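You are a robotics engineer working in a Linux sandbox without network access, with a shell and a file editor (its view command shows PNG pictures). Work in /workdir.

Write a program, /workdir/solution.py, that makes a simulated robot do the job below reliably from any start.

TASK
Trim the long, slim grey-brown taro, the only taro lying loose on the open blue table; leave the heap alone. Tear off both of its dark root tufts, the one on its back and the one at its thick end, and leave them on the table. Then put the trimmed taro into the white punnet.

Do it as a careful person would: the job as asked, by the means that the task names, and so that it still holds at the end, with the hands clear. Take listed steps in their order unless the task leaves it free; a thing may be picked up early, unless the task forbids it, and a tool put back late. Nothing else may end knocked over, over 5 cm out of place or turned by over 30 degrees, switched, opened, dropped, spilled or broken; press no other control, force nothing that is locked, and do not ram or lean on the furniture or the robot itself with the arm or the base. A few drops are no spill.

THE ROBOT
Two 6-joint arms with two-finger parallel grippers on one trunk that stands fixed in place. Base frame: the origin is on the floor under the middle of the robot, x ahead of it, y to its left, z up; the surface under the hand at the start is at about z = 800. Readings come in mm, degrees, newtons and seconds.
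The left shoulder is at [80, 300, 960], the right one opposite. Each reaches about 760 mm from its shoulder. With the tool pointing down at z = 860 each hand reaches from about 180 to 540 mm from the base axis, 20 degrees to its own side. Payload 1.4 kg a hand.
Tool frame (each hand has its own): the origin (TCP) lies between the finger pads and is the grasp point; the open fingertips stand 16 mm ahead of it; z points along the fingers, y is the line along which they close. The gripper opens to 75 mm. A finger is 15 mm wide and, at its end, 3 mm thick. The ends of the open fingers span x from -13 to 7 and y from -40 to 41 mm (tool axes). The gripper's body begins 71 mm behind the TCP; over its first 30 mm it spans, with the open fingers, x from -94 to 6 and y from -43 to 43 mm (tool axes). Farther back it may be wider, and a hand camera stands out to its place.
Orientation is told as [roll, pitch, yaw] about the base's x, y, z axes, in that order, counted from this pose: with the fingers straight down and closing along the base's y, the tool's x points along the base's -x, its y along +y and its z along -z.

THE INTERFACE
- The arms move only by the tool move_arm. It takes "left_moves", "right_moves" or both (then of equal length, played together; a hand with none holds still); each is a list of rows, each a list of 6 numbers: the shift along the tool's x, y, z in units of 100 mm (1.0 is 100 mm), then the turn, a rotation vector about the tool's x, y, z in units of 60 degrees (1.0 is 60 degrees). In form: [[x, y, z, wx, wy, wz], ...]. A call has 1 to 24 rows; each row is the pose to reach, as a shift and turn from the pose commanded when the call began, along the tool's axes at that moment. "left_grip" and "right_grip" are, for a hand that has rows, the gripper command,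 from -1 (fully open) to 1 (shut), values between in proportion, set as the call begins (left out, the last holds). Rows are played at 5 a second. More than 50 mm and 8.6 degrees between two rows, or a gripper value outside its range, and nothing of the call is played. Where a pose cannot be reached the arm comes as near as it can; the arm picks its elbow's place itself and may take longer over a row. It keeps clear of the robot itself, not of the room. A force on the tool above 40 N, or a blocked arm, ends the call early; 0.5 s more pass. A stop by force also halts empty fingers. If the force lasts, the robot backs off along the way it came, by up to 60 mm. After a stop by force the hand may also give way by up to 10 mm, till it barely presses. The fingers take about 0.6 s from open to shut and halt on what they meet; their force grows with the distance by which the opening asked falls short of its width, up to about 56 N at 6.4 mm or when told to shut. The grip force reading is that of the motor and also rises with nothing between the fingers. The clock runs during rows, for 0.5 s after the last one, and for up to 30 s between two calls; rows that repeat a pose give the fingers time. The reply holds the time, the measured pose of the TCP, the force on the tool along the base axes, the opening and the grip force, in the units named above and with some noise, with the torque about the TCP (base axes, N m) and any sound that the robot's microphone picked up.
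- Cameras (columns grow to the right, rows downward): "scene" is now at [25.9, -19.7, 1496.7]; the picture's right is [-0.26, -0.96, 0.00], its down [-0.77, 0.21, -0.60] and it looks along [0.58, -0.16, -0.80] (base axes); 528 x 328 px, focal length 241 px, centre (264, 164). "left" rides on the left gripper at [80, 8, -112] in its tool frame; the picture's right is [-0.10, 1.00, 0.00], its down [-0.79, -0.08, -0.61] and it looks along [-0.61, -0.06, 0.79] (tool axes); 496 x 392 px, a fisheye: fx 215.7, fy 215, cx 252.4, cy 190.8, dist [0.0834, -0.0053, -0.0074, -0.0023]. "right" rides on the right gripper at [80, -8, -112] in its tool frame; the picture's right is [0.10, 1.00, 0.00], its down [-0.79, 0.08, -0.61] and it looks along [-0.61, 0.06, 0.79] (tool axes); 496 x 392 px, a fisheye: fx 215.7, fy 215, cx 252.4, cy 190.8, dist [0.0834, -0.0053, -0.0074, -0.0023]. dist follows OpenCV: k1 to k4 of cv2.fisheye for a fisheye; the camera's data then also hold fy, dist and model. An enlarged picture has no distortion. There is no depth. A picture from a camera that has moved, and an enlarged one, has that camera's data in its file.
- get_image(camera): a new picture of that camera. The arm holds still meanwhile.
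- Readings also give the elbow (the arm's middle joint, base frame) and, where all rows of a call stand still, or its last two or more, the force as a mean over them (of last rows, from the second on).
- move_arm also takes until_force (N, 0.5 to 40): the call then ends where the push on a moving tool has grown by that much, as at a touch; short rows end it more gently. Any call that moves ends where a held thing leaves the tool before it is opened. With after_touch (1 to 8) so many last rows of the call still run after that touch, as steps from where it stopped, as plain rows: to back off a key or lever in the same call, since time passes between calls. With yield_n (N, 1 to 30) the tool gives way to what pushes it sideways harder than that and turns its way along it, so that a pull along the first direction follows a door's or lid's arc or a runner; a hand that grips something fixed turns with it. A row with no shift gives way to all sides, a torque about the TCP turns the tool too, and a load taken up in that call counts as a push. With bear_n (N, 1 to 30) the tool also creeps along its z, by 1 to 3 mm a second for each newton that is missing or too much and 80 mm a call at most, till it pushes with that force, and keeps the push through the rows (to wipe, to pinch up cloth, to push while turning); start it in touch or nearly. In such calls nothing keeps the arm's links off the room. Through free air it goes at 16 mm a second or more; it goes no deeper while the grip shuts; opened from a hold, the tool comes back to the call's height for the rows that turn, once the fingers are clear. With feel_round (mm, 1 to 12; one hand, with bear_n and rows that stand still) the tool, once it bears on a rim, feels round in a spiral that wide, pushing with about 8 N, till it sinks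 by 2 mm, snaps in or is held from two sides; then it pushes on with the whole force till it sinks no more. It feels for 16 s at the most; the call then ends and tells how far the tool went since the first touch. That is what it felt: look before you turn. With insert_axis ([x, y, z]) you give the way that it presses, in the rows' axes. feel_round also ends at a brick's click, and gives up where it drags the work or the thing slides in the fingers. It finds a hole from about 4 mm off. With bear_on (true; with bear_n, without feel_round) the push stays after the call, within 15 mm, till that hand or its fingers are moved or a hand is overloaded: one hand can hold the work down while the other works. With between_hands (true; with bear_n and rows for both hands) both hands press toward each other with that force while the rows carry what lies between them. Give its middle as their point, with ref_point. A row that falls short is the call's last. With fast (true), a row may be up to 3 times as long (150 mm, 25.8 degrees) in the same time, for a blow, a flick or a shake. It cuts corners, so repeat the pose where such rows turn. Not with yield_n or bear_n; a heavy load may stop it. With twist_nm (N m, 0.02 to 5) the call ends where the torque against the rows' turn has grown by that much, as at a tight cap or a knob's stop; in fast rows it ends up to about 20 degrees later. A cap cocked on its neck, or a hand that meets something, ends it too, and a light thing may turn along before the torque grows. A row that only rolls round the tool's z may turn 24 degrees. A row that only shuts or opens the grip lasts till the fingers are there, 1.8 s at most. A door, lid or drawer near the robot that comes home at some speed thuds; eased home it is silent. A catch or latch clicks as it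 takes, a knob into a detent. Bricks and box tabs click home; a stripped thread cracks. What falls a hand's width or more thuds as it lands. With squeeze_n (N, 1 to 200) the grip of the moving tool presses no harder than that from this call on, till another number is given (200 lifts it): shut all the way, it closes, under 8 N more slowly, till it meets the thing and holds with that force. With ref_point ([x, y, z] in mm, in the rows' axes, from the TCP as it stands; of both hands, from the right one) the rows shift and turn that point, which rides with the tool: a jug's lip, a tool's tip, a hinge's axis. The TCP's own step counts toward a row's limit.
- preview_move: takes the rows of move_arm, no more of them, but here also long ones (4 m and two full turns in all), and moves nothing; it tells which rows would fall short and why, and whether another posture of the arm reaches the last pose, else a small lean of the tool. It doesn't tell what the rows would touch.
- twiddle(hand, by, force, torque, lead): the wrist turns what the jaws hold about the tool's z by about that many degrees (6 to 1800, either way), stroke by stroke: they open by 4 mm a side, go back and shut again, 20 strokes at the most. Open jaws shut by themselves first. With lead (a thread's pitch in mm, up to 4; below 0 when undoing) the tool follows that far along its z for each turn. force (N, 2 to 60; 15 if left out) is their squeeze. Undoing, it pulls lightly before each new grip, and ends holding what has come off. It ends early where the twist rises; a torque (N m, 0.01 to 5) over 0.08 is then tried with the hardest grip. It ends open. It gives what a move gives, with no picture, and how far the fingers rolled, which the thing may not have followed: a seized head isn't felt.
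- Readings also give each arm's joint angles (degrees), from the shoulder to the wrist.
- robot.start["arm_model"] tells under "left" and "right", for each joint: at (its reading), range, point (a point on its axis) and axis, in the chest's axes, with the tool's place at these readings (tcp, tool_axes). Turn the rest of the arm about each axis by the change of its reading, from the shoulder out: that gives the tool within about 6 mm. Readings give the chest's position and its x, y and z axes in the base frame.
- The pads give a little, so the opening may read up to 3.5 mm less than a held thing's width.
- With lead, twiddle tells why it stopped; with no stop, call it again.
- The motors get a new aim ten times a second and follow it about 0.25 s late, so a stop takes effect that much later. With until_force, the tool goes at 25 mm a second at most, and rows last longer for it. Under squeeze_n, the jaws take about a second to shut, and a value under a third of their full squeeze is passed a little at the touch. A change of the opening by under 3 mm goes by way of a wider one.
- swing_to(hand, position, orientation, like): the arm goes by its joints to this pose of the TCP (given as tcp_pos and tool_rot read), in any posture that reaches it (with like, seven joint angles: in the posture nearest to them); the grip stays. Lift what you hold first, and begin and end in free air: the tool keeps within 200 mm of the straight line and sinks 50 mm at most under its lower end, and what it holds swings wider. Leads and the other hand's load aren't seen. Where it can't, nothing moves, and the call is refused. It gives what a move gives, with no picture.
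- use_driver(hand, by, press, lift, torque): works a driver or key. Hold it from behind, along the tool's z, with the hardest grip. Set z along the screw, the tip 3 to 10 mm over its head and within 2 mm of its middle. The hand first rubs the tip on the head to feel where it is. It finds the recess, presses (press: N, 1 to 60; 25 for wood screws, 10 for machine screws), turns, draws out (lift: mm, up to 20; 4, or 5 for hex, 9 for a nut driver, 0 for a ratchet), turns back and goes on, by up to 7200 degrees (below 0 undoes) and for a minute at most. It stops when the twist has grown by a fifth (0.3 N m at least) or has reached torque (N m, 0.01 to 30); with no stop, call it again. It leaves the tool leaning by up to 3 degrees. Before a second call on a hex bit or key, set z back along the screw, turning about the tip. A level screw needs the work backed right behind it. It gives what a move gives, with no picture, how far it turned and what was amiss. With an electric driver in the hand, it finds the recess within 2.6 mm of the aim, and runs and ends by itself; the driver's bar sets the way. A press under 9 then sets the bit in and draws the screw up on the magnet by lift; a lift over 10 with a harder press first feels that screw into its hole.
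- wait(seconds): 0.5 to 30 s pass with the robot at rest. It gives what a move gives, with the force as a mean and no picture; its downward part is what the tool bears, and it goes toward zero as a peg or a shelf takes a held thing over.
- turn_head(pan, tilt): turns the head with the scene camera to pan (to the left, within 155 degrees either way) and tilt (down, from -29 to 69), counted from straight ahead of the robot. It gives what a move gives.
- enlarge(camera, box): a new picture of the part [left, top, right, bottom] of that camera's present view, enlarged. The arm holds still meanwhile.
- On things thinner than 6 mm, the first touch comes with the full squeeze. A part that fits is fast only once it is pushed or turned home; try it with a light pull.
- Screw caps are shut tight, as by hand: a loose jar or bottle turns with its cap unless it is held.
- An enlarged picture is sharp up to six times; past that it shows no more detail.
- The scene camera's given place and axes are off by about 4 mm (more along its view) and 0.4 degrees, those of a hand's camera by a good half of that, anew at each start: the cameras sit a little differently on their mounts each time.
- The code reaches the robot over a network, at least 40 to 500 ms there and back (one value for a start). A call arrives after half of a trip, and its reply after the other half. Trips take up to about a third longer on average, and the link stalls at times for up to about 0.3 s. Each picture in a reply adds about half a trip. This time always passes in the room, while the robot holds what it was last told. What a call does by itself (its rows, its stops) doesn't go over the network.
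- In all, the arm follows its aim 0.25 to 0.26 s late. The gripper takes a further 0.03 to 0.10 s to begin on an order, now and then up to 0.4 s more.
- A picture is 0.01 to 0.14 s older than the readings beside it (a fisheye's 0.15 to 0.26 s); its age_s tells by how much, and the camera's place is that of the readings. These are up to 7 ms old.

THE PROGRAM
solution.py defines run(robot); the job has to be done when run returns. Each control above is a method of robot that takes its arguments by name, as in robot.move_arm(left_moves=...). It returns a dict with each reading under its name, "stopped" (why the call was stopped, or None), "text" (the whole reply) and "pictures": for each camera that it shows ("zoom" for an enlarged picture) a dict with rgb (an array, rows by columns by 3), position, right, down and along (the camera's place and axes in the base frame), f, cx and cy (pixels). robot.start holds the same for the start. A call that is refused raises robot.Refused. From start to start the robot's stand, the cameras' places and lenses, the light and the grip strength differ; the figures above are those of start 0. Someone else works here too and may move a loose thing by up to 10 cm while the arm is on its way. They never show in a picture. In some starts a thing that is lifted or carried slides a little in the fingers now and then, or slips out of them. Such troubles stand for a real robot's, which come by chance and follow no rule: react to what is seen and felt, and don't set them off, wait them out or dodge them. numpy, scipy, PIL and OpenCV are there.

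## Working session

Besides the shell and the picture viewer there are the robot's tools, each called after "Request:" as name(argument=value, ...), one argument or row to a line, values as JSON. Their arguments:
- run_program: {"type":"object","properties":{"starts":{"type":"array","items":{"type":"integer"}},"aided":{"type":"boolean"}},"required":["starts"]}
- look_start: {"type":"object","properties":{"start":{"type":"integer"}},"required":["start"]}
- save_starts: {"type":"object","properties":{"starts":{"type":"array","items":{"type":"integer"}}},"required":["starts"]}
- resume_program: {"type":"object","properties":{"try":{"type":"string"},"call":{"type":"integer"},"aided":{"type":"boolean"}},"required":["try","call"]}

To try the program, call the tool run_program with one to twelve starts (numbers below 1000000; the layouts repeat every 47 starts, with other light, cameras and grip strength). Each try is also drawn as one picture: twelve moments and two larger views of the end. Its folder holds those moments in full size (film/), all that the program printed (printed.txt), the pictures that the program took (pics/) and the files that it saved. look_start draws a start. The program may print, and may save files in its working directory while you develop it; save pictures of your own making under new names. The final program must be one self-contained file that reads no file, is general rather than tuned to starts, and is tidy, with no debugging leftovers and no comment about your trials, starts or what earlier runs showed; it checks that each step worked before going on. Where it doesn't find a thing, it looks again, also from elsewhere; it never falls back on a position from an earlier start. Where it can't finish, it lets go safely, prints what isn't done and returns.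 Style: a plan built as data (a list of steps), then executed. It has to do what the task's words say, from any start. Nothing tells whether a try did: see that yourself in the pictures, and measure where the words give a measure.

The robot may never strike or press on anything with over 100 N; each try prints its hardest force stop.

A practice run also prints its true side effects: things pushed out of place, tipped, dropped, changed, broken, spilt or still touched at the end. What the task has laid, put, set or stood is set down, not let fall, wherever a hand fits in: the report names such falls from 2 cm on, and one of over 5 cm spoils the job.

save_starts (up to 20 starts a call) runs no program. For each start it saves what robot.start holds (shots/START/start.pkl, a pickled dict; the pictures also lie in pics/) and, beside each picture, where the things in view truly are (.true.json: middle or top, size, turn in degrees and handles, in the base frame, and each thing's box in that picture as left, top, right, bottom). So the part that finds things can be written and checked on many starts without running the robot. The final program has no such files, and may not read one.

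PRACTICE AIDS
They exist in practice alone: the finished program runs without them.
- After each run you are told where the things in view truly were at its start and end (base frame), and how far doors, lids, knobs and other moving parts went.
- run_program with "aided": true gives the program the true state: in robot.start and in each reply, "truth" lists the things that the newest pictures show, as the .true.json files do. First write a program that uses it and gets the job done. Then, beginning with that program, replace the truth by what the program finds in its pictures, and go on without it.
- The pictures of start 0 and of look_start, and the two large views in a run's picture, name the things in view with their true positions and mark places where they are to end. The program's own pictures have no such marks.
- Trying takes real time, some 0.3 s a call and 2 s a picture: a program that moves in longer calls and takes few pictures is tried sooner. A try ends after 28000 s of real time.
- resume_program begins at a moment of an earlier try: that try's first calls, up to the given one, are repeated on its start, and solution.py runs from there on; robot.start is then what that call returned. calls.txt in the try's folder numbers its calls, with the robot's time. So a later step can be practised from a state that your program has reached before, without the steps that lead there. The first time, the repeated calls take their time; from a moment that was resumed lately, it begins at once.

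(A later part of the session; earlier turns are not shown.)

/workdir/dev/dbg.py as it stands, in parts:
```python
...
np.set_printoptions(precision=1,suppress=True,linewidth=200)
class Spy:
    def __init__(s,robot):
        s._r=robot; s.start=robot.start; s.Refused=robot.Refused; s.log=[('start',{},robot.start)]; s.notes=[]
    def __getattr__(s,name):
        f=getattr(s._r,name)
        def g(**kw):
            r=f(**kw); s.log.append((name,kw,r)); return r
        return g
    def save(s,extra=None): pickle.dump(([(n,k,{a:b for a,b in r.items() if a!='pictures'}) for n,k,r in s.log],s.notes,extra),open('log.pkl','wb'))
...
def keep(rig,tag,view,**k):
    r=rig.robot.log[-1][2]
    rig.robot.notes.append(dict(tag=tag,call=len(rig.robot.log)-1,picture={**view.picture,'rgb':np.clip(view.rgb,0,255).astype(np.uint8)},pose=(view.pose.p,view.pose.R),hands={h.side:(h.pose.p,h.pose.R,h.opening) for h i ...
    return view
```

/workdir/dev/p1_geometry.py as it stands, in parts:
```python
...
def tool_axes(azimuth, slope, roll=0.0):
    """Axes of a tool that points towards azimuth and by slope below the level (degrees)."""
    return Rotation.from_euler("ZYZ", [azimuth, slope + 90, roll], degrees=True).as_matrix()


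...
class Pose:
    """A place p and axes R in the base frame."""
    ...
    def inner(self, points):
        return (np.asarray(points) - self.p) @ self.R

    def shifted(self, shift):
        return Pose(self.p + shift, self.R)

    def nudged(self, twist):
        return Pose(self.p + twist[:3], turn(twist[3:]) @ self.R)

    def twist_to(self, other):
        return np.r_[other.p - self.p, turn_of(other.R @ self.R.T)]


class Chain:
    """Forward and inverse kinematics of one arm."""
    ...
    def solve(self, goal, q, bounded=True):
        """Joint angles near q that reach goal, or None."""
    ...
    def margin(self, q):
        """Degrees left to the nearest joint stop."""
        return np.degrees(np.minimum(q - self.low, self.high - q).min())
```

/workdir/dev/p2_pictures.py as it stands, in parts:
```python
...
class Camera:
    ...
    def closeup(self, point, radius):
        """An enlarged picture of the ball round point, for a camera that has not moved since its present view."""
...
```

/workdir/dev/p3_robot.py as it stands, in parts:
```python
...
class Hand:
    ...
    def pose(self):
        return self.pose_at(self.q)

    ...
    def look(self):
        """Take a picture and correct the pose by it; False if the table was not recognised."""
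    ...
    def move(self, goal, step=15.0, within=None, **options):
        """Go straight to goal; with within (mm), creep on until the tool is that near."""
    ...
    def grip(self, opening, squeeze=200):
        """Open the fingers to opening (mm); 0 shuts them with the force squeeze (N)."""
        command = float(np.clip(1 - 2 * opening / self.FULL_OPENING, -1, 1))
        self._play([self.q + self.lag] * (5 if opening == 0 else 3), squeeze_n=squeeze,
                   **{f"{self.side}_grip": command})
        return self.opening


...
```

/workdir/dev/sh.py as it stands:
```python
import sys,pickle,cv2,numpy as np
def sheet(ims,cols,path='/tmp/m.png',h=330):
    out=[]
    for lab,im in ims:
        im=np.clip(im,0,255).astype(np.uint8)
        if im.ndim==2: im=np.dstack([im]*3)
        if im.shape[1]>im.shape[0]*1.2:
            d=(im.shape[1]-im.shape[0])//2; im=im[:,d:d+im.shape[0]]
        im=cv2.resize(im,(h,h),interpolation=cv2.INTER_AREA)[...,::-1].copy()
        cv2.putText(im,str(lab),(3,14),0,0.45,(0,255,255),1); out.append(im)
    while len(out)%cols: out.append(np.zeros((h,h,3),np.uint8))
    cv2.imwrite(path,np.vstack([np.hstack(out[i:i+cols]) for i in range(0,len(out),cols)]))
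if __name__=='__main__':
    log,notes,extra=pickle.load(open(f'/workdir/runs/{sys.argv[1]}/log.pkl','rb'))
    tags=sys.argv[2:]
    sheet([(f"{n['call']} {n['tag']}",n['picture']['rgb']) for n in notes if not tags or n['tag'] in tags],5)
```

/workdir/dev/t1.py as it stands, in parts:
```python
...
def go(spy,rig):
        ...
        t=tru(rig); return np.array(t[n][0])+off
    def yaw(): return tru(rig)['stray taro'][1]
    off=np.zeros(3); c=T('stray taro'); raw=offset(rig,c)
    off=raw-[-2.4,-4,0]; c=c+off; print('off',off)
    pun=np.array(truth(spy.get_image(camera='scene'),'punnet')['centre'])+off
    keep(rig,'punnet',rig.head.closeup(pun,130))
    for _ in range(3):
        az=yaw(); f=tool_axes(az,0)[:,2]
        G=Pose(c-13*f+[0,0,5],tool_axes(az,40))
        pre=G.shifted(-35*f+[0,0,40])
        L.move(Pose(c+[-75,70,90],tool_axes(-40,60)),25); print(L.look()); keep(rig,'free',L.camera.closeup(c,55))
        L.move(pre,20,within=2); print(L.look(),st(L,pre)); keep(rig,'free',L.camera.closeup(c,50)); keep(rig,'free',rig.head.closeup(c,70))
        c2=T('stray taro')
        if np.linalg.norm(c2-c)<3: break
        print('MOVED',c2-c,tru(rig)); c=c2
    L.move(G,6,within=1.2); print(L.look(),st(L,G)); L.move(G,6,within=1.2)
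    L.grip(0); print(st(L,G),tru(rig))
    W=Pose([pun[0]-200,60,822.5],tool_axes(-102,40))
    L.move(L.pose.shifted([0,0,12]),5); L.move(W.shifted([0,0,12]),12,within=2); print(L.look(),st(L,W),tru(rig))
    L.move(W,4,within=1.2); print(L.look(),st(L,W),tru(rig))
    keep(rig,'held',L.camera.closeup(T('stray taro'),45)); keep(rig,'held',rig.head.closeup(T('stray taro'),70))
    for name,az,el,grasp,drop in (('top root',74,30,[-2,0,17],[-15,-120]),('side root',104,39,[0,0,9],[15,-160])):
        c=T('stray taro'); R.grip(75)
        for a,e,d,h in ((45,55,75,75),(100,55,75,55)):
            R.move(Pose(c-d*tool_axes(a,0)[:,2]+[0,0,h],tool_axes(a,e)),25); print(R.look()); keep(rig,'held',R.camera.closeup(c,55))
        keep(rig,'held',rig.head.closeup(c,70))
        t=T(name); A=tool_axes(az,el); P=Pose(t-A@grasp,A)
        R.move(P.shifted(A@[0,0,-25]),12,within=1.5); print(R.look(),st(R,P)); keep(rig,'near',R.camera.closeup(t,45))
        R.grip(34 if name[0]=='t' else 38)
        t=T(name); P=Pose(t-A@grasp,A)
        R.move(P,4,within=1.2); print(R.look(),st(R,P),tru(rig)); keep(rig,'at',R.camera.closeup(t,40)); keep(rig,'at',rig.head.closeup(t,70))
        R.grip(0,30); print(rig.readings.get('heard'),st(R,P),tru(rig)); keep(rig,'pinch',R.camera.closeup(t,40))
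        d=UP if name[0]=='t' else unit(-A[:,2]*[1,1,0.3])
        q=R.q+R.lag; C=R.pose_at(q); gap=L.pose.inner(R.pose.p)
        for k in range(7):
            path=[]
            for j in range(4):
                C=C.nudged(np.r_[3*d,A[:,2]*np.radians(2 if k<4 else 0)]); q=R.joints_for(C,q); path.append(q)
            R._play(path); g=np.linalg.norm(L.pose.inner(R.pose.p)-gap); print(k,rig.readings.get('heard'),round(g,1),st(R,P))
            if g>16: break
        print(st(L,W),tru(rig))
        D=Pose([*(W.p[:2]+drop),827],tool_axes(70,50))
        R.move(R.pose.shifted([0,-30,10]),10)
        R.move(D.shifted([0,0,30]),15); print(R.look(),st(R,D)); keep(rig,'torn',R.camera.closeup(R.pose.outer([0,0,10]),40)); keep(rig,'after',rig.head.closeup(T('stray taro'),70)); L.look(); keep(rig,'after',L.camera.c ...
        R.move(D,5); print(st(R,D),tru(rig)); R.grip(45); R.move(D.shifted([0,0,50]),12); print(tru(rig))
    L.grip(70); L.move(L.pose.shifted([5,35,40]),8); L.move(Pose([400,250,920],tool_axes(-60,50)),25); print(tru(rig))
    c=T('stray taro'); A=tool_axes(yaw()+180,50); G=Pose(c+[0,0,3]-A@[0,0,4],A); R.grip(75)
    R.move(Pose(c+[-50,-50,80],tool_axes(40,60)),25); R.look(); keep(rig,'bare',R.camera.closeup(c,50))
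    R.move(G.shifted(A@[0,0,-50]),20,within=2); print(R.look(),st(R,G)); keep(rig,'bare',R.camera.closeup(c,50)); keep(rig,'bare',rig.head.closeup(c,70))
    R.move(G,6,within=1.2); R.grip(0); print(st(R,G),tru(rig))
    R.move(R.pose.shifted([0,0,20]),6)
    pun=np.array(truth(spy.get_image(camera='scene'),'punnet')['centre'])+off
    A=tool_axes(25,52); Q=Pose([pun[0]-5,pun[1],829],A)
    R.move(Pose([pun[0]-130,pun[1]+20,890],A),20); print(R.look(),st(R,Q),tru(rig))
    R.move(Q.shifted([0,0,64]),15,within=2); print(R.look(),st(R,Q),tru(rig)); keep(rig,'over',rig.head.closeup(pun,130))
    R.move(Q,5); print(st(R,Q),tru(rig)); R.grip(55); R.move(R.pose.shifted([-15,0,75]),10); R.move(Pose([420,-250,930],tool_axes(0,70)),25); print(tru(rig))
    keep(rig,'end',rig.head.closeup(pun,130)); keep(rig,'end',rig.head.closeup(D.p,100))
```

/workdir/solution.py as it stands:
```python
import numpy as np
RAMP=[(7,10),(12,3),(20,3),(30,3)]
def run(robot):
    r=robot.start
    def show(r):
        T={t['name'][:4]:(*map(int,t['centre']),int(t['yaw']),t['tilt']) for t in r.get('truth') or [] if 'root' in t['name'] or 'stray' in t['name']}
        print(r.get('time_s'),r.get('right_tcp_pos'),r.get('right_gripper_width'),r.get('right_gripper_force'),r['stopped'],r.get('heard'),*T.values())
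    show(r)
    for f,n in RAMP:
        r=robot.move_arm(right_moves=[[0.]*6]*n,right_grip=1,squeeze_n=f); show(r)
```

Request:
resume_program(
  try="018_start104",
  call=126,
  aided=true,
)

```text
start 104: the program ran to its end; ended at 141 s after 4 calls; force stops 0; side effects: long taro is still touched; picture: runs/020_start104/film.png
truly, at the start (base frame, mm): slim grey stray taro middle [557.0, 126.0, 817.0], turned -90.0 degrees; punnet middle [685.0, -80.0, 827.0], turned -90.0 degrees; right work glove middle [520.0, -396.0, 804.0], turned -94.0 degrees; top root tuft middle [558.0, 124.0, 845.0], turned -90.0 degrees; side root tuft middle [569.0, 91.0, 823.0], turned -90.0 degrees; mud cake middle [623.0, 513.0, 804.0], turned -80.0 degrees; left work glove middle [704.0, -395.0, 804.0], turned -87.0 degrees; mud cake middle [517.0, 644.0, 805.0], turned -105.0 degrees; scrubbing brush middle [847.0, 341.0, 842.0], turned -15.0 degrees
truly, at the end (base frame, mm): slim grey stray taro middle [483.0, 50.0, 820.0], turned -101.0 degrees; punnet middle [685.0, -80.0, 827.0], turned -90.0 degrees; side root tuft middle [501.0, -6.0, 807.0], turned -142.0 degrees; top root tuft middle [479.0, -42.0, 807.0], turned -96.0 degrees; right work glove middle [520.0, -396.0, 804.0], turned -94.0 degrees
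131.5 [488.3, 13.6, 830.8] 37.8 0.1 None None (483, 50, 820, -101, 17) (487, 13, 825, -101, 17) (479, -42, 807, -96, 0)
136.4 [489.5, 13.6, 830.4] 0.0 37.9 None pop (483, 50, 820, -101, 17) (501, -6, 807, -142, 88) (479, -42, 807, -96, 0)
137.8 [489.5, 13.7, 830.4] 0.0 37.4 None None (484, 50, 820, -101, 17) (501, -6, 807, -142, 88) (479, -42, 807, -96, 0)
139.2 [489.5, 13.7, 830.4] 0.0 37.7 None None (483, 50, 820, -101, 17) (501, -6, 807, -142, 88) (479, -42, 807, -96, 0)
140.6 [489.5, 13.7, 830.4] 0.0 37.2 None None (483, 50, 820, -101, 17) (501, -6, 807, -142, 88) (479, -42, 807, -96, 0)
```

```bash
cd /workdir; cat > dev/t2.py <<'E'
import numpy as np
def run(robot):
    r=robot.start
    def show(r,x=''):
        T={t['name'][:4]:(*map(int,t['centre']),int(t['yaw']),t['tilt']) for t in r.get('truth') or [] if 'root' in t['name'] or 'stray' in t['name']}
        print(x,r.get('time_s'),r.get('right_tcp_pos'),r.get('right_gripper_width'),r.get('right_gripper_force'),r['stopped'],r.get('heard'),*T.values())
    show(r)
    for w in (30.5,27.4,24.3,21.2,18.1,15):
        r=robot.move_arm(right_moves=[[0.]*6]*2,right_grip=1-2*w/75); show(r,w)
E
cp dev/t2.py solution.py
```

```text
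(no output)
```

Request:
resume_program(
  try="018_start101",
  call=72,
  aided=true,
)

```text
start 101: the program ran to its end; ended at 82 s after 6 calls; force stops 0; side effects: long taro is still touched; picture: runs/021_start101/film.png
truly, at the start (base frame, mm): slim grey stray taro middle [457.0, 76.0, 817.0], turned -90.0 degrees; punnet middle [585.0, -130.0, 827.0], turned -90.0 degrees; right work glove middle [420.0, -446.0, 804.0], turned -94.0 degrees; mud cake middle [523.0, 463.0, 804.0], turned -80.0 degrees; top root tuft middle [458.0, 74.0, 845.0], turned -90.0 degrees; left work glove middle [604.0, -445.0, 804.0], turned -87.0 degrees; side root tuft middle [469.0, 41.0, 823.0], turned -90.0 degrees; mud cake middle [417.0, 594.0, 805.0], turned -105.0 degrees; scrubbing brush middle [747.0, 291.0, 842.0], turned -15.0 degrees; hand brush middle [770.0, -410.0, 839.0], turned -86.0 degrees; muddy taro middle [804.0, 480.0, 818.0], turned -50.0 degrees
truly, at the end (base frame, mm): slim grey stray taro middle [386.0, 59.0, 817.0], turned -100.0 degrees; punnet middle [585.0, -130.0, 827.0], turned -90.0 degrees; side root tuft middle [390.0, 22.0, 822.0], turned -100.0 degrees; top root tuft middle [394.0, 102.0, 807.0], turned -112.0 degrees; scrubbing brush middle [747.0, 291.0, 842.0], turned -15.0 degrees
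 73.8 [383.5, 39.2, 852.2] 34.0 0.1 None None (386, 58, 817, -101, 17) (387, 56, 845, -101, 17) (390, 22, 822, -101, 17)
30.5 75.1 [383.6, 39.4, 852.2] 30.0 0.3 None pop (386, 58, 817, -100, 17) (389, 61, 842, -96, 24) (390, 22, 822, -100, 17)
27.4 76.3 [383.8, 39.4, 852.2] 27.0 0.0 None None (386, 59, 817, -100, 17) (390, 22, 822, -100, 17) (394, 102, 807, -112, 0)
24.3 77.6 [384.1, 39.5, 852.3] 24.1 0.2 None None (386, 59, 817, -100, 17) (390, 22, 822, -100, 17) (394, 102, 807, -112, 0)
21.2 78.8 [384.2, 39.6, 852.3] 21.1 0.4 None None (386, 59, 817, -100, 17) (390, 22, 822, -100, 17) (394, 102, 807, -112, 0)
18.1 80.0 [384.3, 40.2, 852.2] 18.1 0.1 None None (386, 59, 817, -100, 17) (390, 22, 822, -100, 17) (394, 102, 807, -112, 0)
15 81.8 [383.0, 42.9, 853.2] 15.2 0.0 None None (386, 59, 817, -100, 17) (390, 22, 822, -100, 17) (394, 102, 807, -112, 0)
```

Request:
resume_program(
  try="018_start104",
  call=126,
  aided=true,
)

```text
start 104: the program ran to its end; ended at 139 s after 6 calls; force stops 0; side effects: long taro is still touched; picture: runs/022_start104/film.png
truly, at the start (base frame, mm): slim grey stray taro middle [557.0, 126.0, 817.0], turned -90.0 degrees; punnet middle [685.0, -80.0, 827.0], turned -90.0 degrees; right work glove middle [520.0, -396.0, 804.0], turned -94.0 degrees; top root tuft middle [558.0, 124.0, 845.0], turned -90.0 degrees; side root tuft middle [569.0, 91.0, 823.0], turned -90.0 degrees; mud cake middle [623.0, 513.0, 804.0], turned -80.0 degrees; left work glove middle [704.0, -395.0, 804.0], turned -87.0 degrees; mud cake middle [517.0, 644.0, 805.0], turned -105.0 degrees; scrubbing brush middle [847.0, 341.0, 842.0], turned -15.0 degrees
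truly, at the end (base frame, mm): slim grey stray taro middle [484.0, 50.0, 820.0], turned -101.0 degrees; punnet middle [685.0, -80.0, 827.0], turned -90.0 degrees; side root tuft middle [500.0, -9.0, 807.0], turned -121.0 degrees; top root tuft middle [479.0, -42.0, 807.0], turned -96.0 degrees; right work glove middle [520.0, -396.0, 804.0], turned -94.0 degrees
 131.5 [488.3, 13.6, 830.8] 37.8 0.1 None None (483, 50, 820, -101, 17) (487, 13, 825, -101, 17) (479, -42, 807, -96, 0)
30.5 132.8 [488.4, 13.5, 830.8] 31.0 0.0 None None (483, 50, 820, -101, 17) (487, 13, 825, -101, 17) (479, -42, 807, -96, 0)
27.4 133.9 [488.5, 13.4, 830.8] 27.7 0.2 None None (483, 50, 820, -101, 17) (487, 13, 825, -101, 17) (479, -42, 807, -96, 0)
24.3 135.2 [488.2, 13.2, 830.7] 23.8 0.1 None pop (483, 50, 820, -101, 17) (500, -9, 807, -121, 88) (479, -42, 807, -96, 0)
21.2 136.8 [489.9, 14.3, 830.7] 20.9 0.0 None None (483, 50, 820, -101, 17) (500, -9, 807, -121, 88) (479, -42, 807, -96, 0)
18.1 138.0 [489.5, 14.1, 830.4] 18.0 0.0 None None (483, 50, 821, -101, 17) (500, -9, 807, -121, 88) (479, -42, 807, -96, 0)
15 139.2 [488.8, 13.8, 829.5] 14.8 0.0 None None (484, 50, 820, -101, 17) (500, -9, 807, -121, 88) (479, -42, 807, -96, 0)
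```

```bash
cd /workdir/dev; cat > /tmp/reach.py <<'E'
import sys,pickle; sys.path.insert(0,'/workdir/dev')
exec(open('/workdir/dev/p1_geometry.py').read())
np.set_printoptions(precision=1,suppress=True,linewidth=200)
s=pickle.load(open('/workdir/shots/0/start.pkl','rb'))
C={k:Chain(s,k) for k in('left','right')}
def m(side,p,az,el,roll):
    c=C[side]; goal=Pose(p,tool_axes(az,el)); q=c.home; st=c.tool; tw=st.twist_to(goal)
    for i in range(1,9):
        q=c.solve(st.nudged(tw*i/8),q,bounded=False)
    if roll: q=q.copy(); q[5]+=np.radians(roll)*(1 if q[5]<0 else -1)
    goal=Pose(p,tool_axes(az,el,roll))
    q=c.solve(goal,np.clip(q,c.low,c.high))
    return '    -  ' if q is None else '%3d/%3d'%(c.margin(q),np.degrees(q[5]))
for side,azs,el,z in (('left',(-60,-75,-90,-105,-120),55,822),('left',(-90,),65,822)):
  for az in azs:
    print(side,az,el)
    for x in (350,400,450,500,550,600):
        print('  ',x,' '.join(m(side,(x,y,z),az,el,180) for y in range(-50,301,50)))
E
python3 /tmp/reach.py
```

```text
left -60 55
   350     -       -       -       -       -       -    10/107  24/ 93
   400     -       -       -       -       -       -     7/110  18/ 99
   450     -       -       -       -       -       -     5/112  15/102
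   500     -       -       -       -       -       -     3/114  12/105
   550     -       -       -       -       -       -     2/115   9/108
   600     -       -       -       -       -       -     1/116   8/109
left -75 55
   350     -       -       -       -     3/114  17/100  30/ 87  41/ 76
   400     -       -       -       -     4/113  15/102  26/ 91  37/ 80
   450     -       -       -       -     5/112  15/102  24/ 93  33/ 84
   500     -       -       -       -     6/111  14/103  22/ 95  30/ 87
   550     -       -       -       -     6/111  13/104  21/ 96  28/ 89
   600     -       -       -     0/117   6/111  13/104  20/ 97  20/ 91
left -90 55
   350     -       -     1/116  11/106  23/ 94  35/ 82  46/ 71  40/ 61
   400     -       -     4/113  14/103  24/ 93  34/ 83  44/ 73  36/ 64
   450     -     0/117   7/110  15/102  24/ 93  33/ 84  38/ 75  31/ 67
   500     -     2/115   9/108  17/100  25/ 92  32/ 85  31/ 77  23/ 69
   550     -     5/112  11/106  18/ 99  25/ 92  26/ 85  19/ 78   9/ 71
   600     -       -       -       -       -       -       -       -  
left -105 55
   350   4/113  12/105  20/ 97  30/ 87  41/ 76  43/ 66  36/ 56  29/ 48
   400   8/109  16/101  24/ 93  32/ 85  41/ 76  36/ 67  30/ 58  24/ 50
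   450  12/105  19/ 98  26/ 91  34/ 83  34/ 75  28/ 67  22/ 60  16/ 53
   500  15/102  21/ 96  28/ 89  27/ 82  23/ 75  18/ 68  11/ 61   3/ 54
   550     -       -       -       -       -       -       -       -  
   600     -       -       -       -       -       -       -       -  
left -120 55
   350  23/ 94  30/ 87  38/ 79  40/ 70  35/ 61  31/ 52  26/ 44  20/ 36
   400  27/ 90  34/ 83  33/ 76  31/ 68  27/ 60  23/ 52  18/ 45  13/ 38
   450  20/ 86  22/ 80  22/ 73  20/ 66  17/ 59  13/ 52   8/ 46   2/ 40
   500     -       -       -     0/ 65     -       -       -       -  
   550     -       -       -       -       -       -       -       -  
   600     -       -       -       -       -       -       -       -  
left -90 65
   350     -       -       -     9/108  19/ 98  30/ 87  40/ 77  44/ 67
   400     -       -     3/114  11/106  20/ 97  29/ 88  39/ 78  40/ 70
   450     -       -     6/111  13/104  21/ 96  29/ 88  37/ 80  35/ 72
   500     -     2/115   8/109  15/102  22/ 95  29/ 88  32/ 81  27/ 74
   550     -     4/113  10/107  16/101  22/ 95  26/ 88  21/ 82  15/ 76
   600     -       -       -       -       -       -       -       -  
```

```bash
cd /workdir/dev; python3 - <<'E'
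s=open('dbg.py').read()
s=s.replace("class Spy:","_out=open('out.txt','w'); _print=print\ndef print(*a): _print(*a,file=_out,flush=True)\nclass Spy:")
open('dbg.py','w').write(s)
s=open('t1.py').read()
s=s.replace("G=Pose(c-13*f+[0,0,5],tool_axes(az,40))\n        pre=G.shifted(-35*f+[0,0,40])","G=Pose(c-7*f+[0,0,6],tool_axes(az-3,56,180))\n        pre=G.shifted(-20*f+[0,0,55])")
s=s.replace("L.move(Pose(c+[-75,70,90],tool_axes(-40,60)),25)","L.move(Pose(c+[-30,60,100],tool_axes(-100,70,180)),25)")
s=s.replace("W=Pose([pun[0]-200,60,822.5],tool_axes(-102,40))","W=Pose([pun[0]-200,70,823.5],tool_axes(-103,56,180))")
s=s.replace("('top root',74,30,[-2,0,17]","('top root',70,27,[0,0,7]").replace("('side root',104,39,[0,0,9]","('side root',104,40,[-7,0,8]")
s=s.replace("R.grip(34 if name[0]=='t' else 38)","R.grip(40)").replace("R.grip(0,30)","R.grip(0)")
s=s.replace("L.move(L.pose.shifted([5,35,40]),8); L.move(Pose([400,250,920],tool_axes(-60,50)),25)","L.move(L.pose.shifted([5,25,50]),8); keep(rig,'bare',L.camera.closeup(T('stray taro'),50)) if L.look() else 0; L.move(Pose([400,250,920],tool_axes(-90,60,180)),25)")
s=s.replace("A=tool_axes(25,52)","A=tool_axes(22,42)").replace("A=tool_axes(yaw()+180,50)","A=tool_axes(yaw()+180,45)")
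s=s.replace("P.shifted(A@[0,0,-25])","P.shifted(A@[0,0,-30])")
open('t1.py','w').write(s)
E
cat p1_geometry.py p2_pictures.py p3_robot.py dbg.py t1.py > ../solution.py
cat > pinch.py <<'E'
import pickle,sys,glob,numpy as np
exec(open('/workdir/dev/p1_geometry.py').read())
np.set_printoptions(precision=1,suppress=True,linewidth=200)
for d in sorted(glob.glob(f'/workdir/runs/{sys.argv[1]}_*')):
    log,notes,_=pickle.load(open(d+'/log.pkl','rb')); txt=open(d+'/out.txt').read().splitlines()
    off=np.array([float(x) for x in [l for l in txt if l.startswith('off')][0][5:].strip(' ]\n').split()])
    ats=[n for n in notes if n['tag']=='at'][::2]; pins=[n for n in notes if n['tag']=='pinch']
    out=[]
    for nm,a,p in zip(('top','side'),ats,pins):
        g=lambda n,nm=nm:[t for t in n['truth'] if t['name'].startswith(nm)]
        H=Pose(*a['hands']['right'][:2]); H2=Pose(*p['hands']['right'][:2])
        t0,t1=g(a),g(p)
        heard=[r.get('heard') for n,k,r in log[a['call']:p['call']] if r.get('heard')]
        yt=lambda t:(int(t[0]['yaw']),t[0]['tilt']) if t else None
        out.append(f"{nm} {H.inner(t0[0]['centre']+off)}{yt(t0)}->{H2.inner(t1[0]['centre']+off) if t1 else None}{yt(t1)} w{p['hands']['right'][2]} {heard}")
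    print(d[-4:],' | '.join(out),[l[:150] for l in txt if 'MOVED' in l or 'TROUBLE' in l or 'False' in l])
E
```

```text
(no output)
```

Request:
run_program(
  starts=[18,43,101,102,104,109],
  aided=true,
)

```text
start 18: the program ran to its end; ended at 147 s after 182 calls; force stops 0; side effects: none; picture: runs/023_start18/film.png
truly, at the start (base frame, mm): slim grey stray taro middle [507.0, 126.0, 817.0], turned -90.0 degrees; punnet middle [635.0, -80.0, 827.0], turned -90.0 degrees; right work glove middle [470.0, -396.0, 804.0], turned -94.0 degrees; top root tuft middle [508.0, 124.0, 845.0], turned -90.0 degrees; side root tuft middle [519.0, 91.0, 823.0], turned -90.0 degrees; left work glove middle [654.0, -395.0, 804.0], turned -87.0 degrees; mud cake middle [573.0, 513.0, 804.0], turned -80.0 degrees; mud cake middle [467.0, 644.0, 805.0], turned -105.0 degrees; scrubbing brush middle [797.0, 341.0, 842.0], turned -15.0 degrees; hand brush middle [820.0, -360.0, 839.0], turned -86.0 degrees
truly, at the end (base frame, mm): slim grey stray taro middle [637.0, -80.0, 821.0], turned -156.0 degrees; punnet middle [635.0, -80.0, 827.0], turned -90.0 degrees; right work glove middle [470.0, -396.0, 804.0], turned -94.0 degrees; top root tuft middle [426.0, -72.0, 807.0], turned -94.0 degrees; side root tuft middle [482.0, -73.0, 806.0], turned 89.0 degrees; left work glove middle [654.0, -395.0, 804.0], turned -87.0 degrees; mud cake middle [573.0, 513.0, 804.0], turned -80.0 degrees; scrubbing brush middle [797.0, 341.0, 842.0], turned -15.0 degrees; mud cake middle [467.0, 644.0, 805.0], turned -105.0 degrees; hand brush middle [820.0, -360.0, 839.0], turned -86.0 degrees
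truly, parts that move: kitchen scale tare button slides from 0 (shut) to 2 (open) mm: -0 at the start, -0 to -0 on the way, -0 at the end

start 43: the program ran to its end; ended at 235 s after 176 calls; force stops 0; side effects: none; picture: runs/023_start43/film.png
truly, at the start (base frame, mm): slim grey stray taro middle [507.0, 76.0, 817.0], turned -90.0 degrees; punnet middle [635.0, -130.0, 827.0], turned -90.0 degrees; right work glove middle [470.0, -446.0, 804.0], turned -94.0 degrees; top root tuft middle [508.0, 74.0, 845.0], turned -90.0 degrees; side root tuft middle [519.0, 41.0, 823.0], turned -90.0 degrees; left work glove middle [654.0, -445.0, 804.0], turned -87.0 degrees; mud cake middle [467.0, 594.0, 805.0], turned -105.0 degrees; scrubbing brush middle [797.0, 291.0, 842.0], turned -15.0 degrees; hand brush middle [820.0, -410.0, 839.0], turned -86.0 degrees
truly, at the end (base frame, mm): slim grey stray taro middle [637.0, -123.0, 821.0], turned -157.0 degrees; punnet middle [634.0, -130.0, 827.0], turned -89.0 degrees; top root tuft middle [419.0, -56.0, 807.0], turned -89.0 degrees; side root tuft middle [474.0, -58.0, 806.0], turned 106.0 degrees; right work glove middle [470.0, -446.0, 804.0], turned -94.0 degrees; mud cake middle [573.0, 463.0, 804.0], turned -80.0 degrees; left work glove middle [654.0, -445.0, 804.0], turned -87.0 degrees; mud cake middle [467.0, 594.0, 805.0], turned -105.0 degrees; scrubbing brush middle [797.0, 291.0, 842.0], turned -15.0 degrees; hand brush middle [820.0, -410.0, 839.0], turned -86.0 degrees
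truly, parts that move: kitchen scale tare button slides from 0 (shut) to 2 (open) mm: -0 at the start, -0 to -0 on the way, -0 at the end

start 101: the program ran to its end; ended at 209 s after 186 calls; force stops 0; side effects: none; picture: runs/023_start101/film.png
truly, at the start (base frame, mm): slim grey stray taro middle [457.0, 76.0, 817.0], turned -90.0 degrees; punnet middle [585.0, -130.0, 827.0], turned -90.0 degrees; right work glove middle [420.0, -446.0, 804.0], turned -94.0 degrees; mud cake middle [523.0, 463.0, 804.0], turned -80.0 degrees; top root tuft middle [458.0, 74.0, 845.0], turned -90.0 degrees; left work glove middle [604.0, -445.0, 804.0], turned -87.0 degrees; side root tuft middle [469.0, 41.0, 823.0], turned -90.0 degrees; mud cake middle [417.0, 594.0, 805.0], turned -105.0 degrees; scrubbing brush middle [747.0, 291.0, 842.0], turned -15.0 degrees; hand brush middle [770.0, -410.0, 839.0], turned -86.0 degrees; muddy taro middle [804.0, 480.0, 818.0], turned -50.0 degrees
truly, at the end (base frame, mm): slim grey stray taro middle [586.0, -125.0, 822.0], turned -153.0 degrees; punnet middle [585.0, -130.0, 827.0], turned -90.0 degrees; side root tuft middle [412.0, -56.0, 806.0], turned 149.0 degrees; top root tuft middle [369.0, -56.0, 807.0], turned -77.0 degrees; right work glove middle [420.0, -446.0, 804.0], turned -94.0 degrees; mud cake middle [523.0, 463.0, 804.0], turned -80.0 degrees; left work glove middle [604.0, -445.0, 804.0], turned -87.0 degrees; mud cake middle [417.0, 594.0, 805.0], turned -105.0 degrees; scrubbing brush middle [747.0, 291.0, 842.0], turned -15.0 degrees; hand brush middle [770.0, -410.0, 839.0], turned -86.0 degrees
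truly, parts that move: kitchen scale tare button slides from 0 (shut) to 2 (open) mm: -0 at the start, -0 to -0 on the way, -0 at the end

start 102: the program ran to its end; ended at 192 s after 190 calls; force stops 0; side effects: none; picture: runs/023_start102/film.png
truly, at the start (base frame, mm): slim grey stray taro middle [507.0, 176.0, 817.0], turned -90.0 degrees; punnet middle [635.0, -30.0, 827.0], turned -90.0 degrees; right work glove middle [470.0, -346.0, 804.0], turned -94.0 degrees; top root tuft middle [508.0, 174.0, 845.0], turned -90.0 degrees; side root tuft middle [519.0, 141.0, 823.0], turned -90.0 degrees; left work glove middle [654.0, -345.0, 804.0], turned -87.0 degrees; mud cake middle [573.0, 563.0, 804.0], turned -80.0 degrees; mud cake middle [467.0, 694.0, 805.0], turned -105.0 degrees; scrubbing brush middle [797.0, 391.0, 842.0], turned -15.0 degrees; hand brush middle [820.0, -310.0, 839.0], turned -86.0 degrees
truly, at the end (base frame, mm): slim grey stray taro middle [631.0, -31.0, 821.0], turned -157.0 degrees; punnet middle [634.0, -30.0, 827.0], turned -89.0 degrees; right work glove middle [470.0, -346.0, 804.0], turned -94.0 degrees; top root tuft middle [422.0, -62.0, 807.0], turned -75.0 degrees; side root tuft middle [466.0, -53.0, 806.0], turned 140.0 degrees; left work glove middle [654.0, -345.0, 804.0], turned -87.0 degrees; mud cake middle [573.0, 563.0, 804.0], turned -80.0 degrees; hand brush middle [820.0, -310.0, 839.0], turned -86.0 degrees; scrubbing brush middle [797.0, 391.0, 842.0], turned -15.0 degrees
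truly, parts that move: kitchen scale tare button slides from 0 (shut) to 2 (open) mm: -0 at the start, -0 to -0 on the way, -0 at the end

start 104: the program ran to its end; ended at 213 s after 191 calls; force stops 0; side effects: none; picture: runs/023_start104/film.png
truly, at the start (base frame, mm): slim grey stray taro middle [557.0, 126.0, 817.0], turned -90.0 degrees; punnet middle [685.0, -80.0, 827.0], turned -90.0 degrees; right work glove middle [520.0, -396.0, 804.0], turned -94.0 degrees; top root tuft middle [558.0, 124.0, 845.0], turned -90.0 degrees; side root tuft middle [569.0, 91.0, 823.0], turned -90.0 degrees; mud cake middle [623.0, 513.0, 804.0], turned -80.0 degrees; left work glove middle [704.0, -395.0, 804.0], turned -87.0 degrees; mud cake middle [517.0, 644.0, 805.0], turned -105.0 degrees; scrubbing brush middle [847.0, 341.0, 842.0], turned -15.0 degrees
truly, at the end (base frame, mm): slim grey stray taro middle [686.0, -80.0, 821.0], turned -156.0 degrees; punnet middle [685.0, -80.0, 827.0], turned -90.0 degrees; right work glove middle [520.0, -396.0, 804.0], turned -94.0 degrees; top root tuft middle [471.0, -61.0, 807.0], turned -84.0 degrees; side root tuft middle [527.0, -54.0, 806.0], turned 93.0 degrees; left work glove middle [704.0, -395.0, 804.0], turned -87.0 degrees; mud cake middle [623.0, 513.0, 804.0], turned -80.0 degrees; mud cake middle [517.0, 644.0, 805.0], turned -105.0 degrees
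truly, parts that move: kitchen scale tare button slides from 0 (shut) to 2 (open) mm: -0 at the start, -0 to -0 on the way, -0 at the end

start 109: the program ran to its end; ended at 144 s after 180 calls; force stops 0; side effects: none; picture: runs/023_start109/film.png
truly, at the start (base frame, mm): slim grey stray taro middle [457.0, 126.0, 817.0], turned -90.0 degrees; punnet middle [585.0, -80.0, 827.0], turned -90.0 degrees; right work glove middle [420.0, -396.0, 804.0], turned -94.0 degrees; top root tuft middle [458.0, 124.0, 845.0], turned -90.0 degrees; side root tuft middle [469.0, 91.0, 823.0], turned -90.0 degrees; left work glove middle [604.0, -395.0, 804.0], turned -87.0 degrees; mud cake middle [523.0, 513.0, 804.0], turned -80.0 degrees; scrubbing brush middle [747.0, 341.0, 842.0], turned -15.0 degrees; mud cake middle [417.0, 644.0, 805.0], turned -105.0 degrees; hand brush middle [770.0, -360.0, 839.0], turned -86.0 degrees
truly, at the end (base frame, mm): slim grey stray taro middle [587.0, -83.0, 821.0], turned -161.0 degrees; punnet middle [585.0, -80.0, 827.0], turned -90.0 degrees; right work glove middle [420.0, -396.0, 804.0], turned -94.0 degrees; top root tuft middle [371.0, -66.0, 807.0], turned -83.0 degrees; left work glove middle [604.0, -395.0, 804.0], turned -87.0 degrees; side root tuft middle [409.0, 12.0, 807.0], turned -88.0 degrees; mud cake middle [523.0, 513.0, 804.0], turned -80.0 degrees; scrubbing brush middle [747.0, 341.0, 842.0], turned -15.0 degrees; hand brush middle [770.0, -360.0, 839.0], turned -86.0 degrees; mud cake middle [417.0, 644.0, 805.0], turned -105.0 degrees
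truly, parts that move: kitchen scale tare button slides from 0 (shut) to 2 (open) mm: -0 at the start, -0 to -0 on the way, -0 at the end
```

```bash
cd /workdir; python3 dev/pinch.py 023; python3 dev/sh.py 023_start101 free held near at pinch
```

```text
t101 top [1.  1.8 6.1](-99, 17)->[ 0.2 -1.7  5.6](-99, 17) w21.1 [] | side [-8.4  1.4  8.2](-99, 18)->[-8.4 -1.4  8.7](-100, 17) w20.7 ['pop'] []
t102 top [0.3 2.8 6.9](-100, 17)->[ 0.1 -1.1  7. ](-96, 17) w20.8 ['pop'] | side [-9.1  1.1  9. ](-99, 18)->[-4.7  0.6 12.3](-101, 11) w19.5 ['pop'] ["False [180] right p [639.2 -34.  892.9] err [-47.8   0.3 -42.4] F [-6.6, -2.1, -0.2] w 34.9 gf 53.8 None {'stray taro': ([636.0, -29.0, 889.0], -157.0"]
t104 top [1.2 0.6 7.4](-99, 17)->[ 0.1 -0.8  7.7](-98, 17) w20.9 [] | side [-7.7 -1.8  8.6](-98, 18)->[-5.   0.5  9.6](-101, 12) w20.2 ['pop'] []
t109 top [-0.5 -0.7  6.3](-99, 17)->[-0.6 -1.4  6.1](-98, 17) w20.7 [] | side [-8.1  0.3  7.8](-98, 17)->[-8.1  7.7 19. ](-106, 8) w0.0 ['pop'] []
rt18 top [-0.1 -0.2  7.1](-100, 17)->[-0.3 -1.7  6.5](-98, 17) w21.1 ['pop'] | side [-10.5  -0.8   7.6](-99, 17)->[-13.2   0.1   6.3](-111, 11) w18.4 ['pop'] []
rt43 top [-1.3 -0.1  7.7](-100, 17)->[-0.7 -2.6  4.3](-83, 18) w20.0 ['pop'] | side [-8.2  1.3  8.4](-99, 18)->[-7.  -0.7  8.2](-100, 17) w21.0 ['pop'] []
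```

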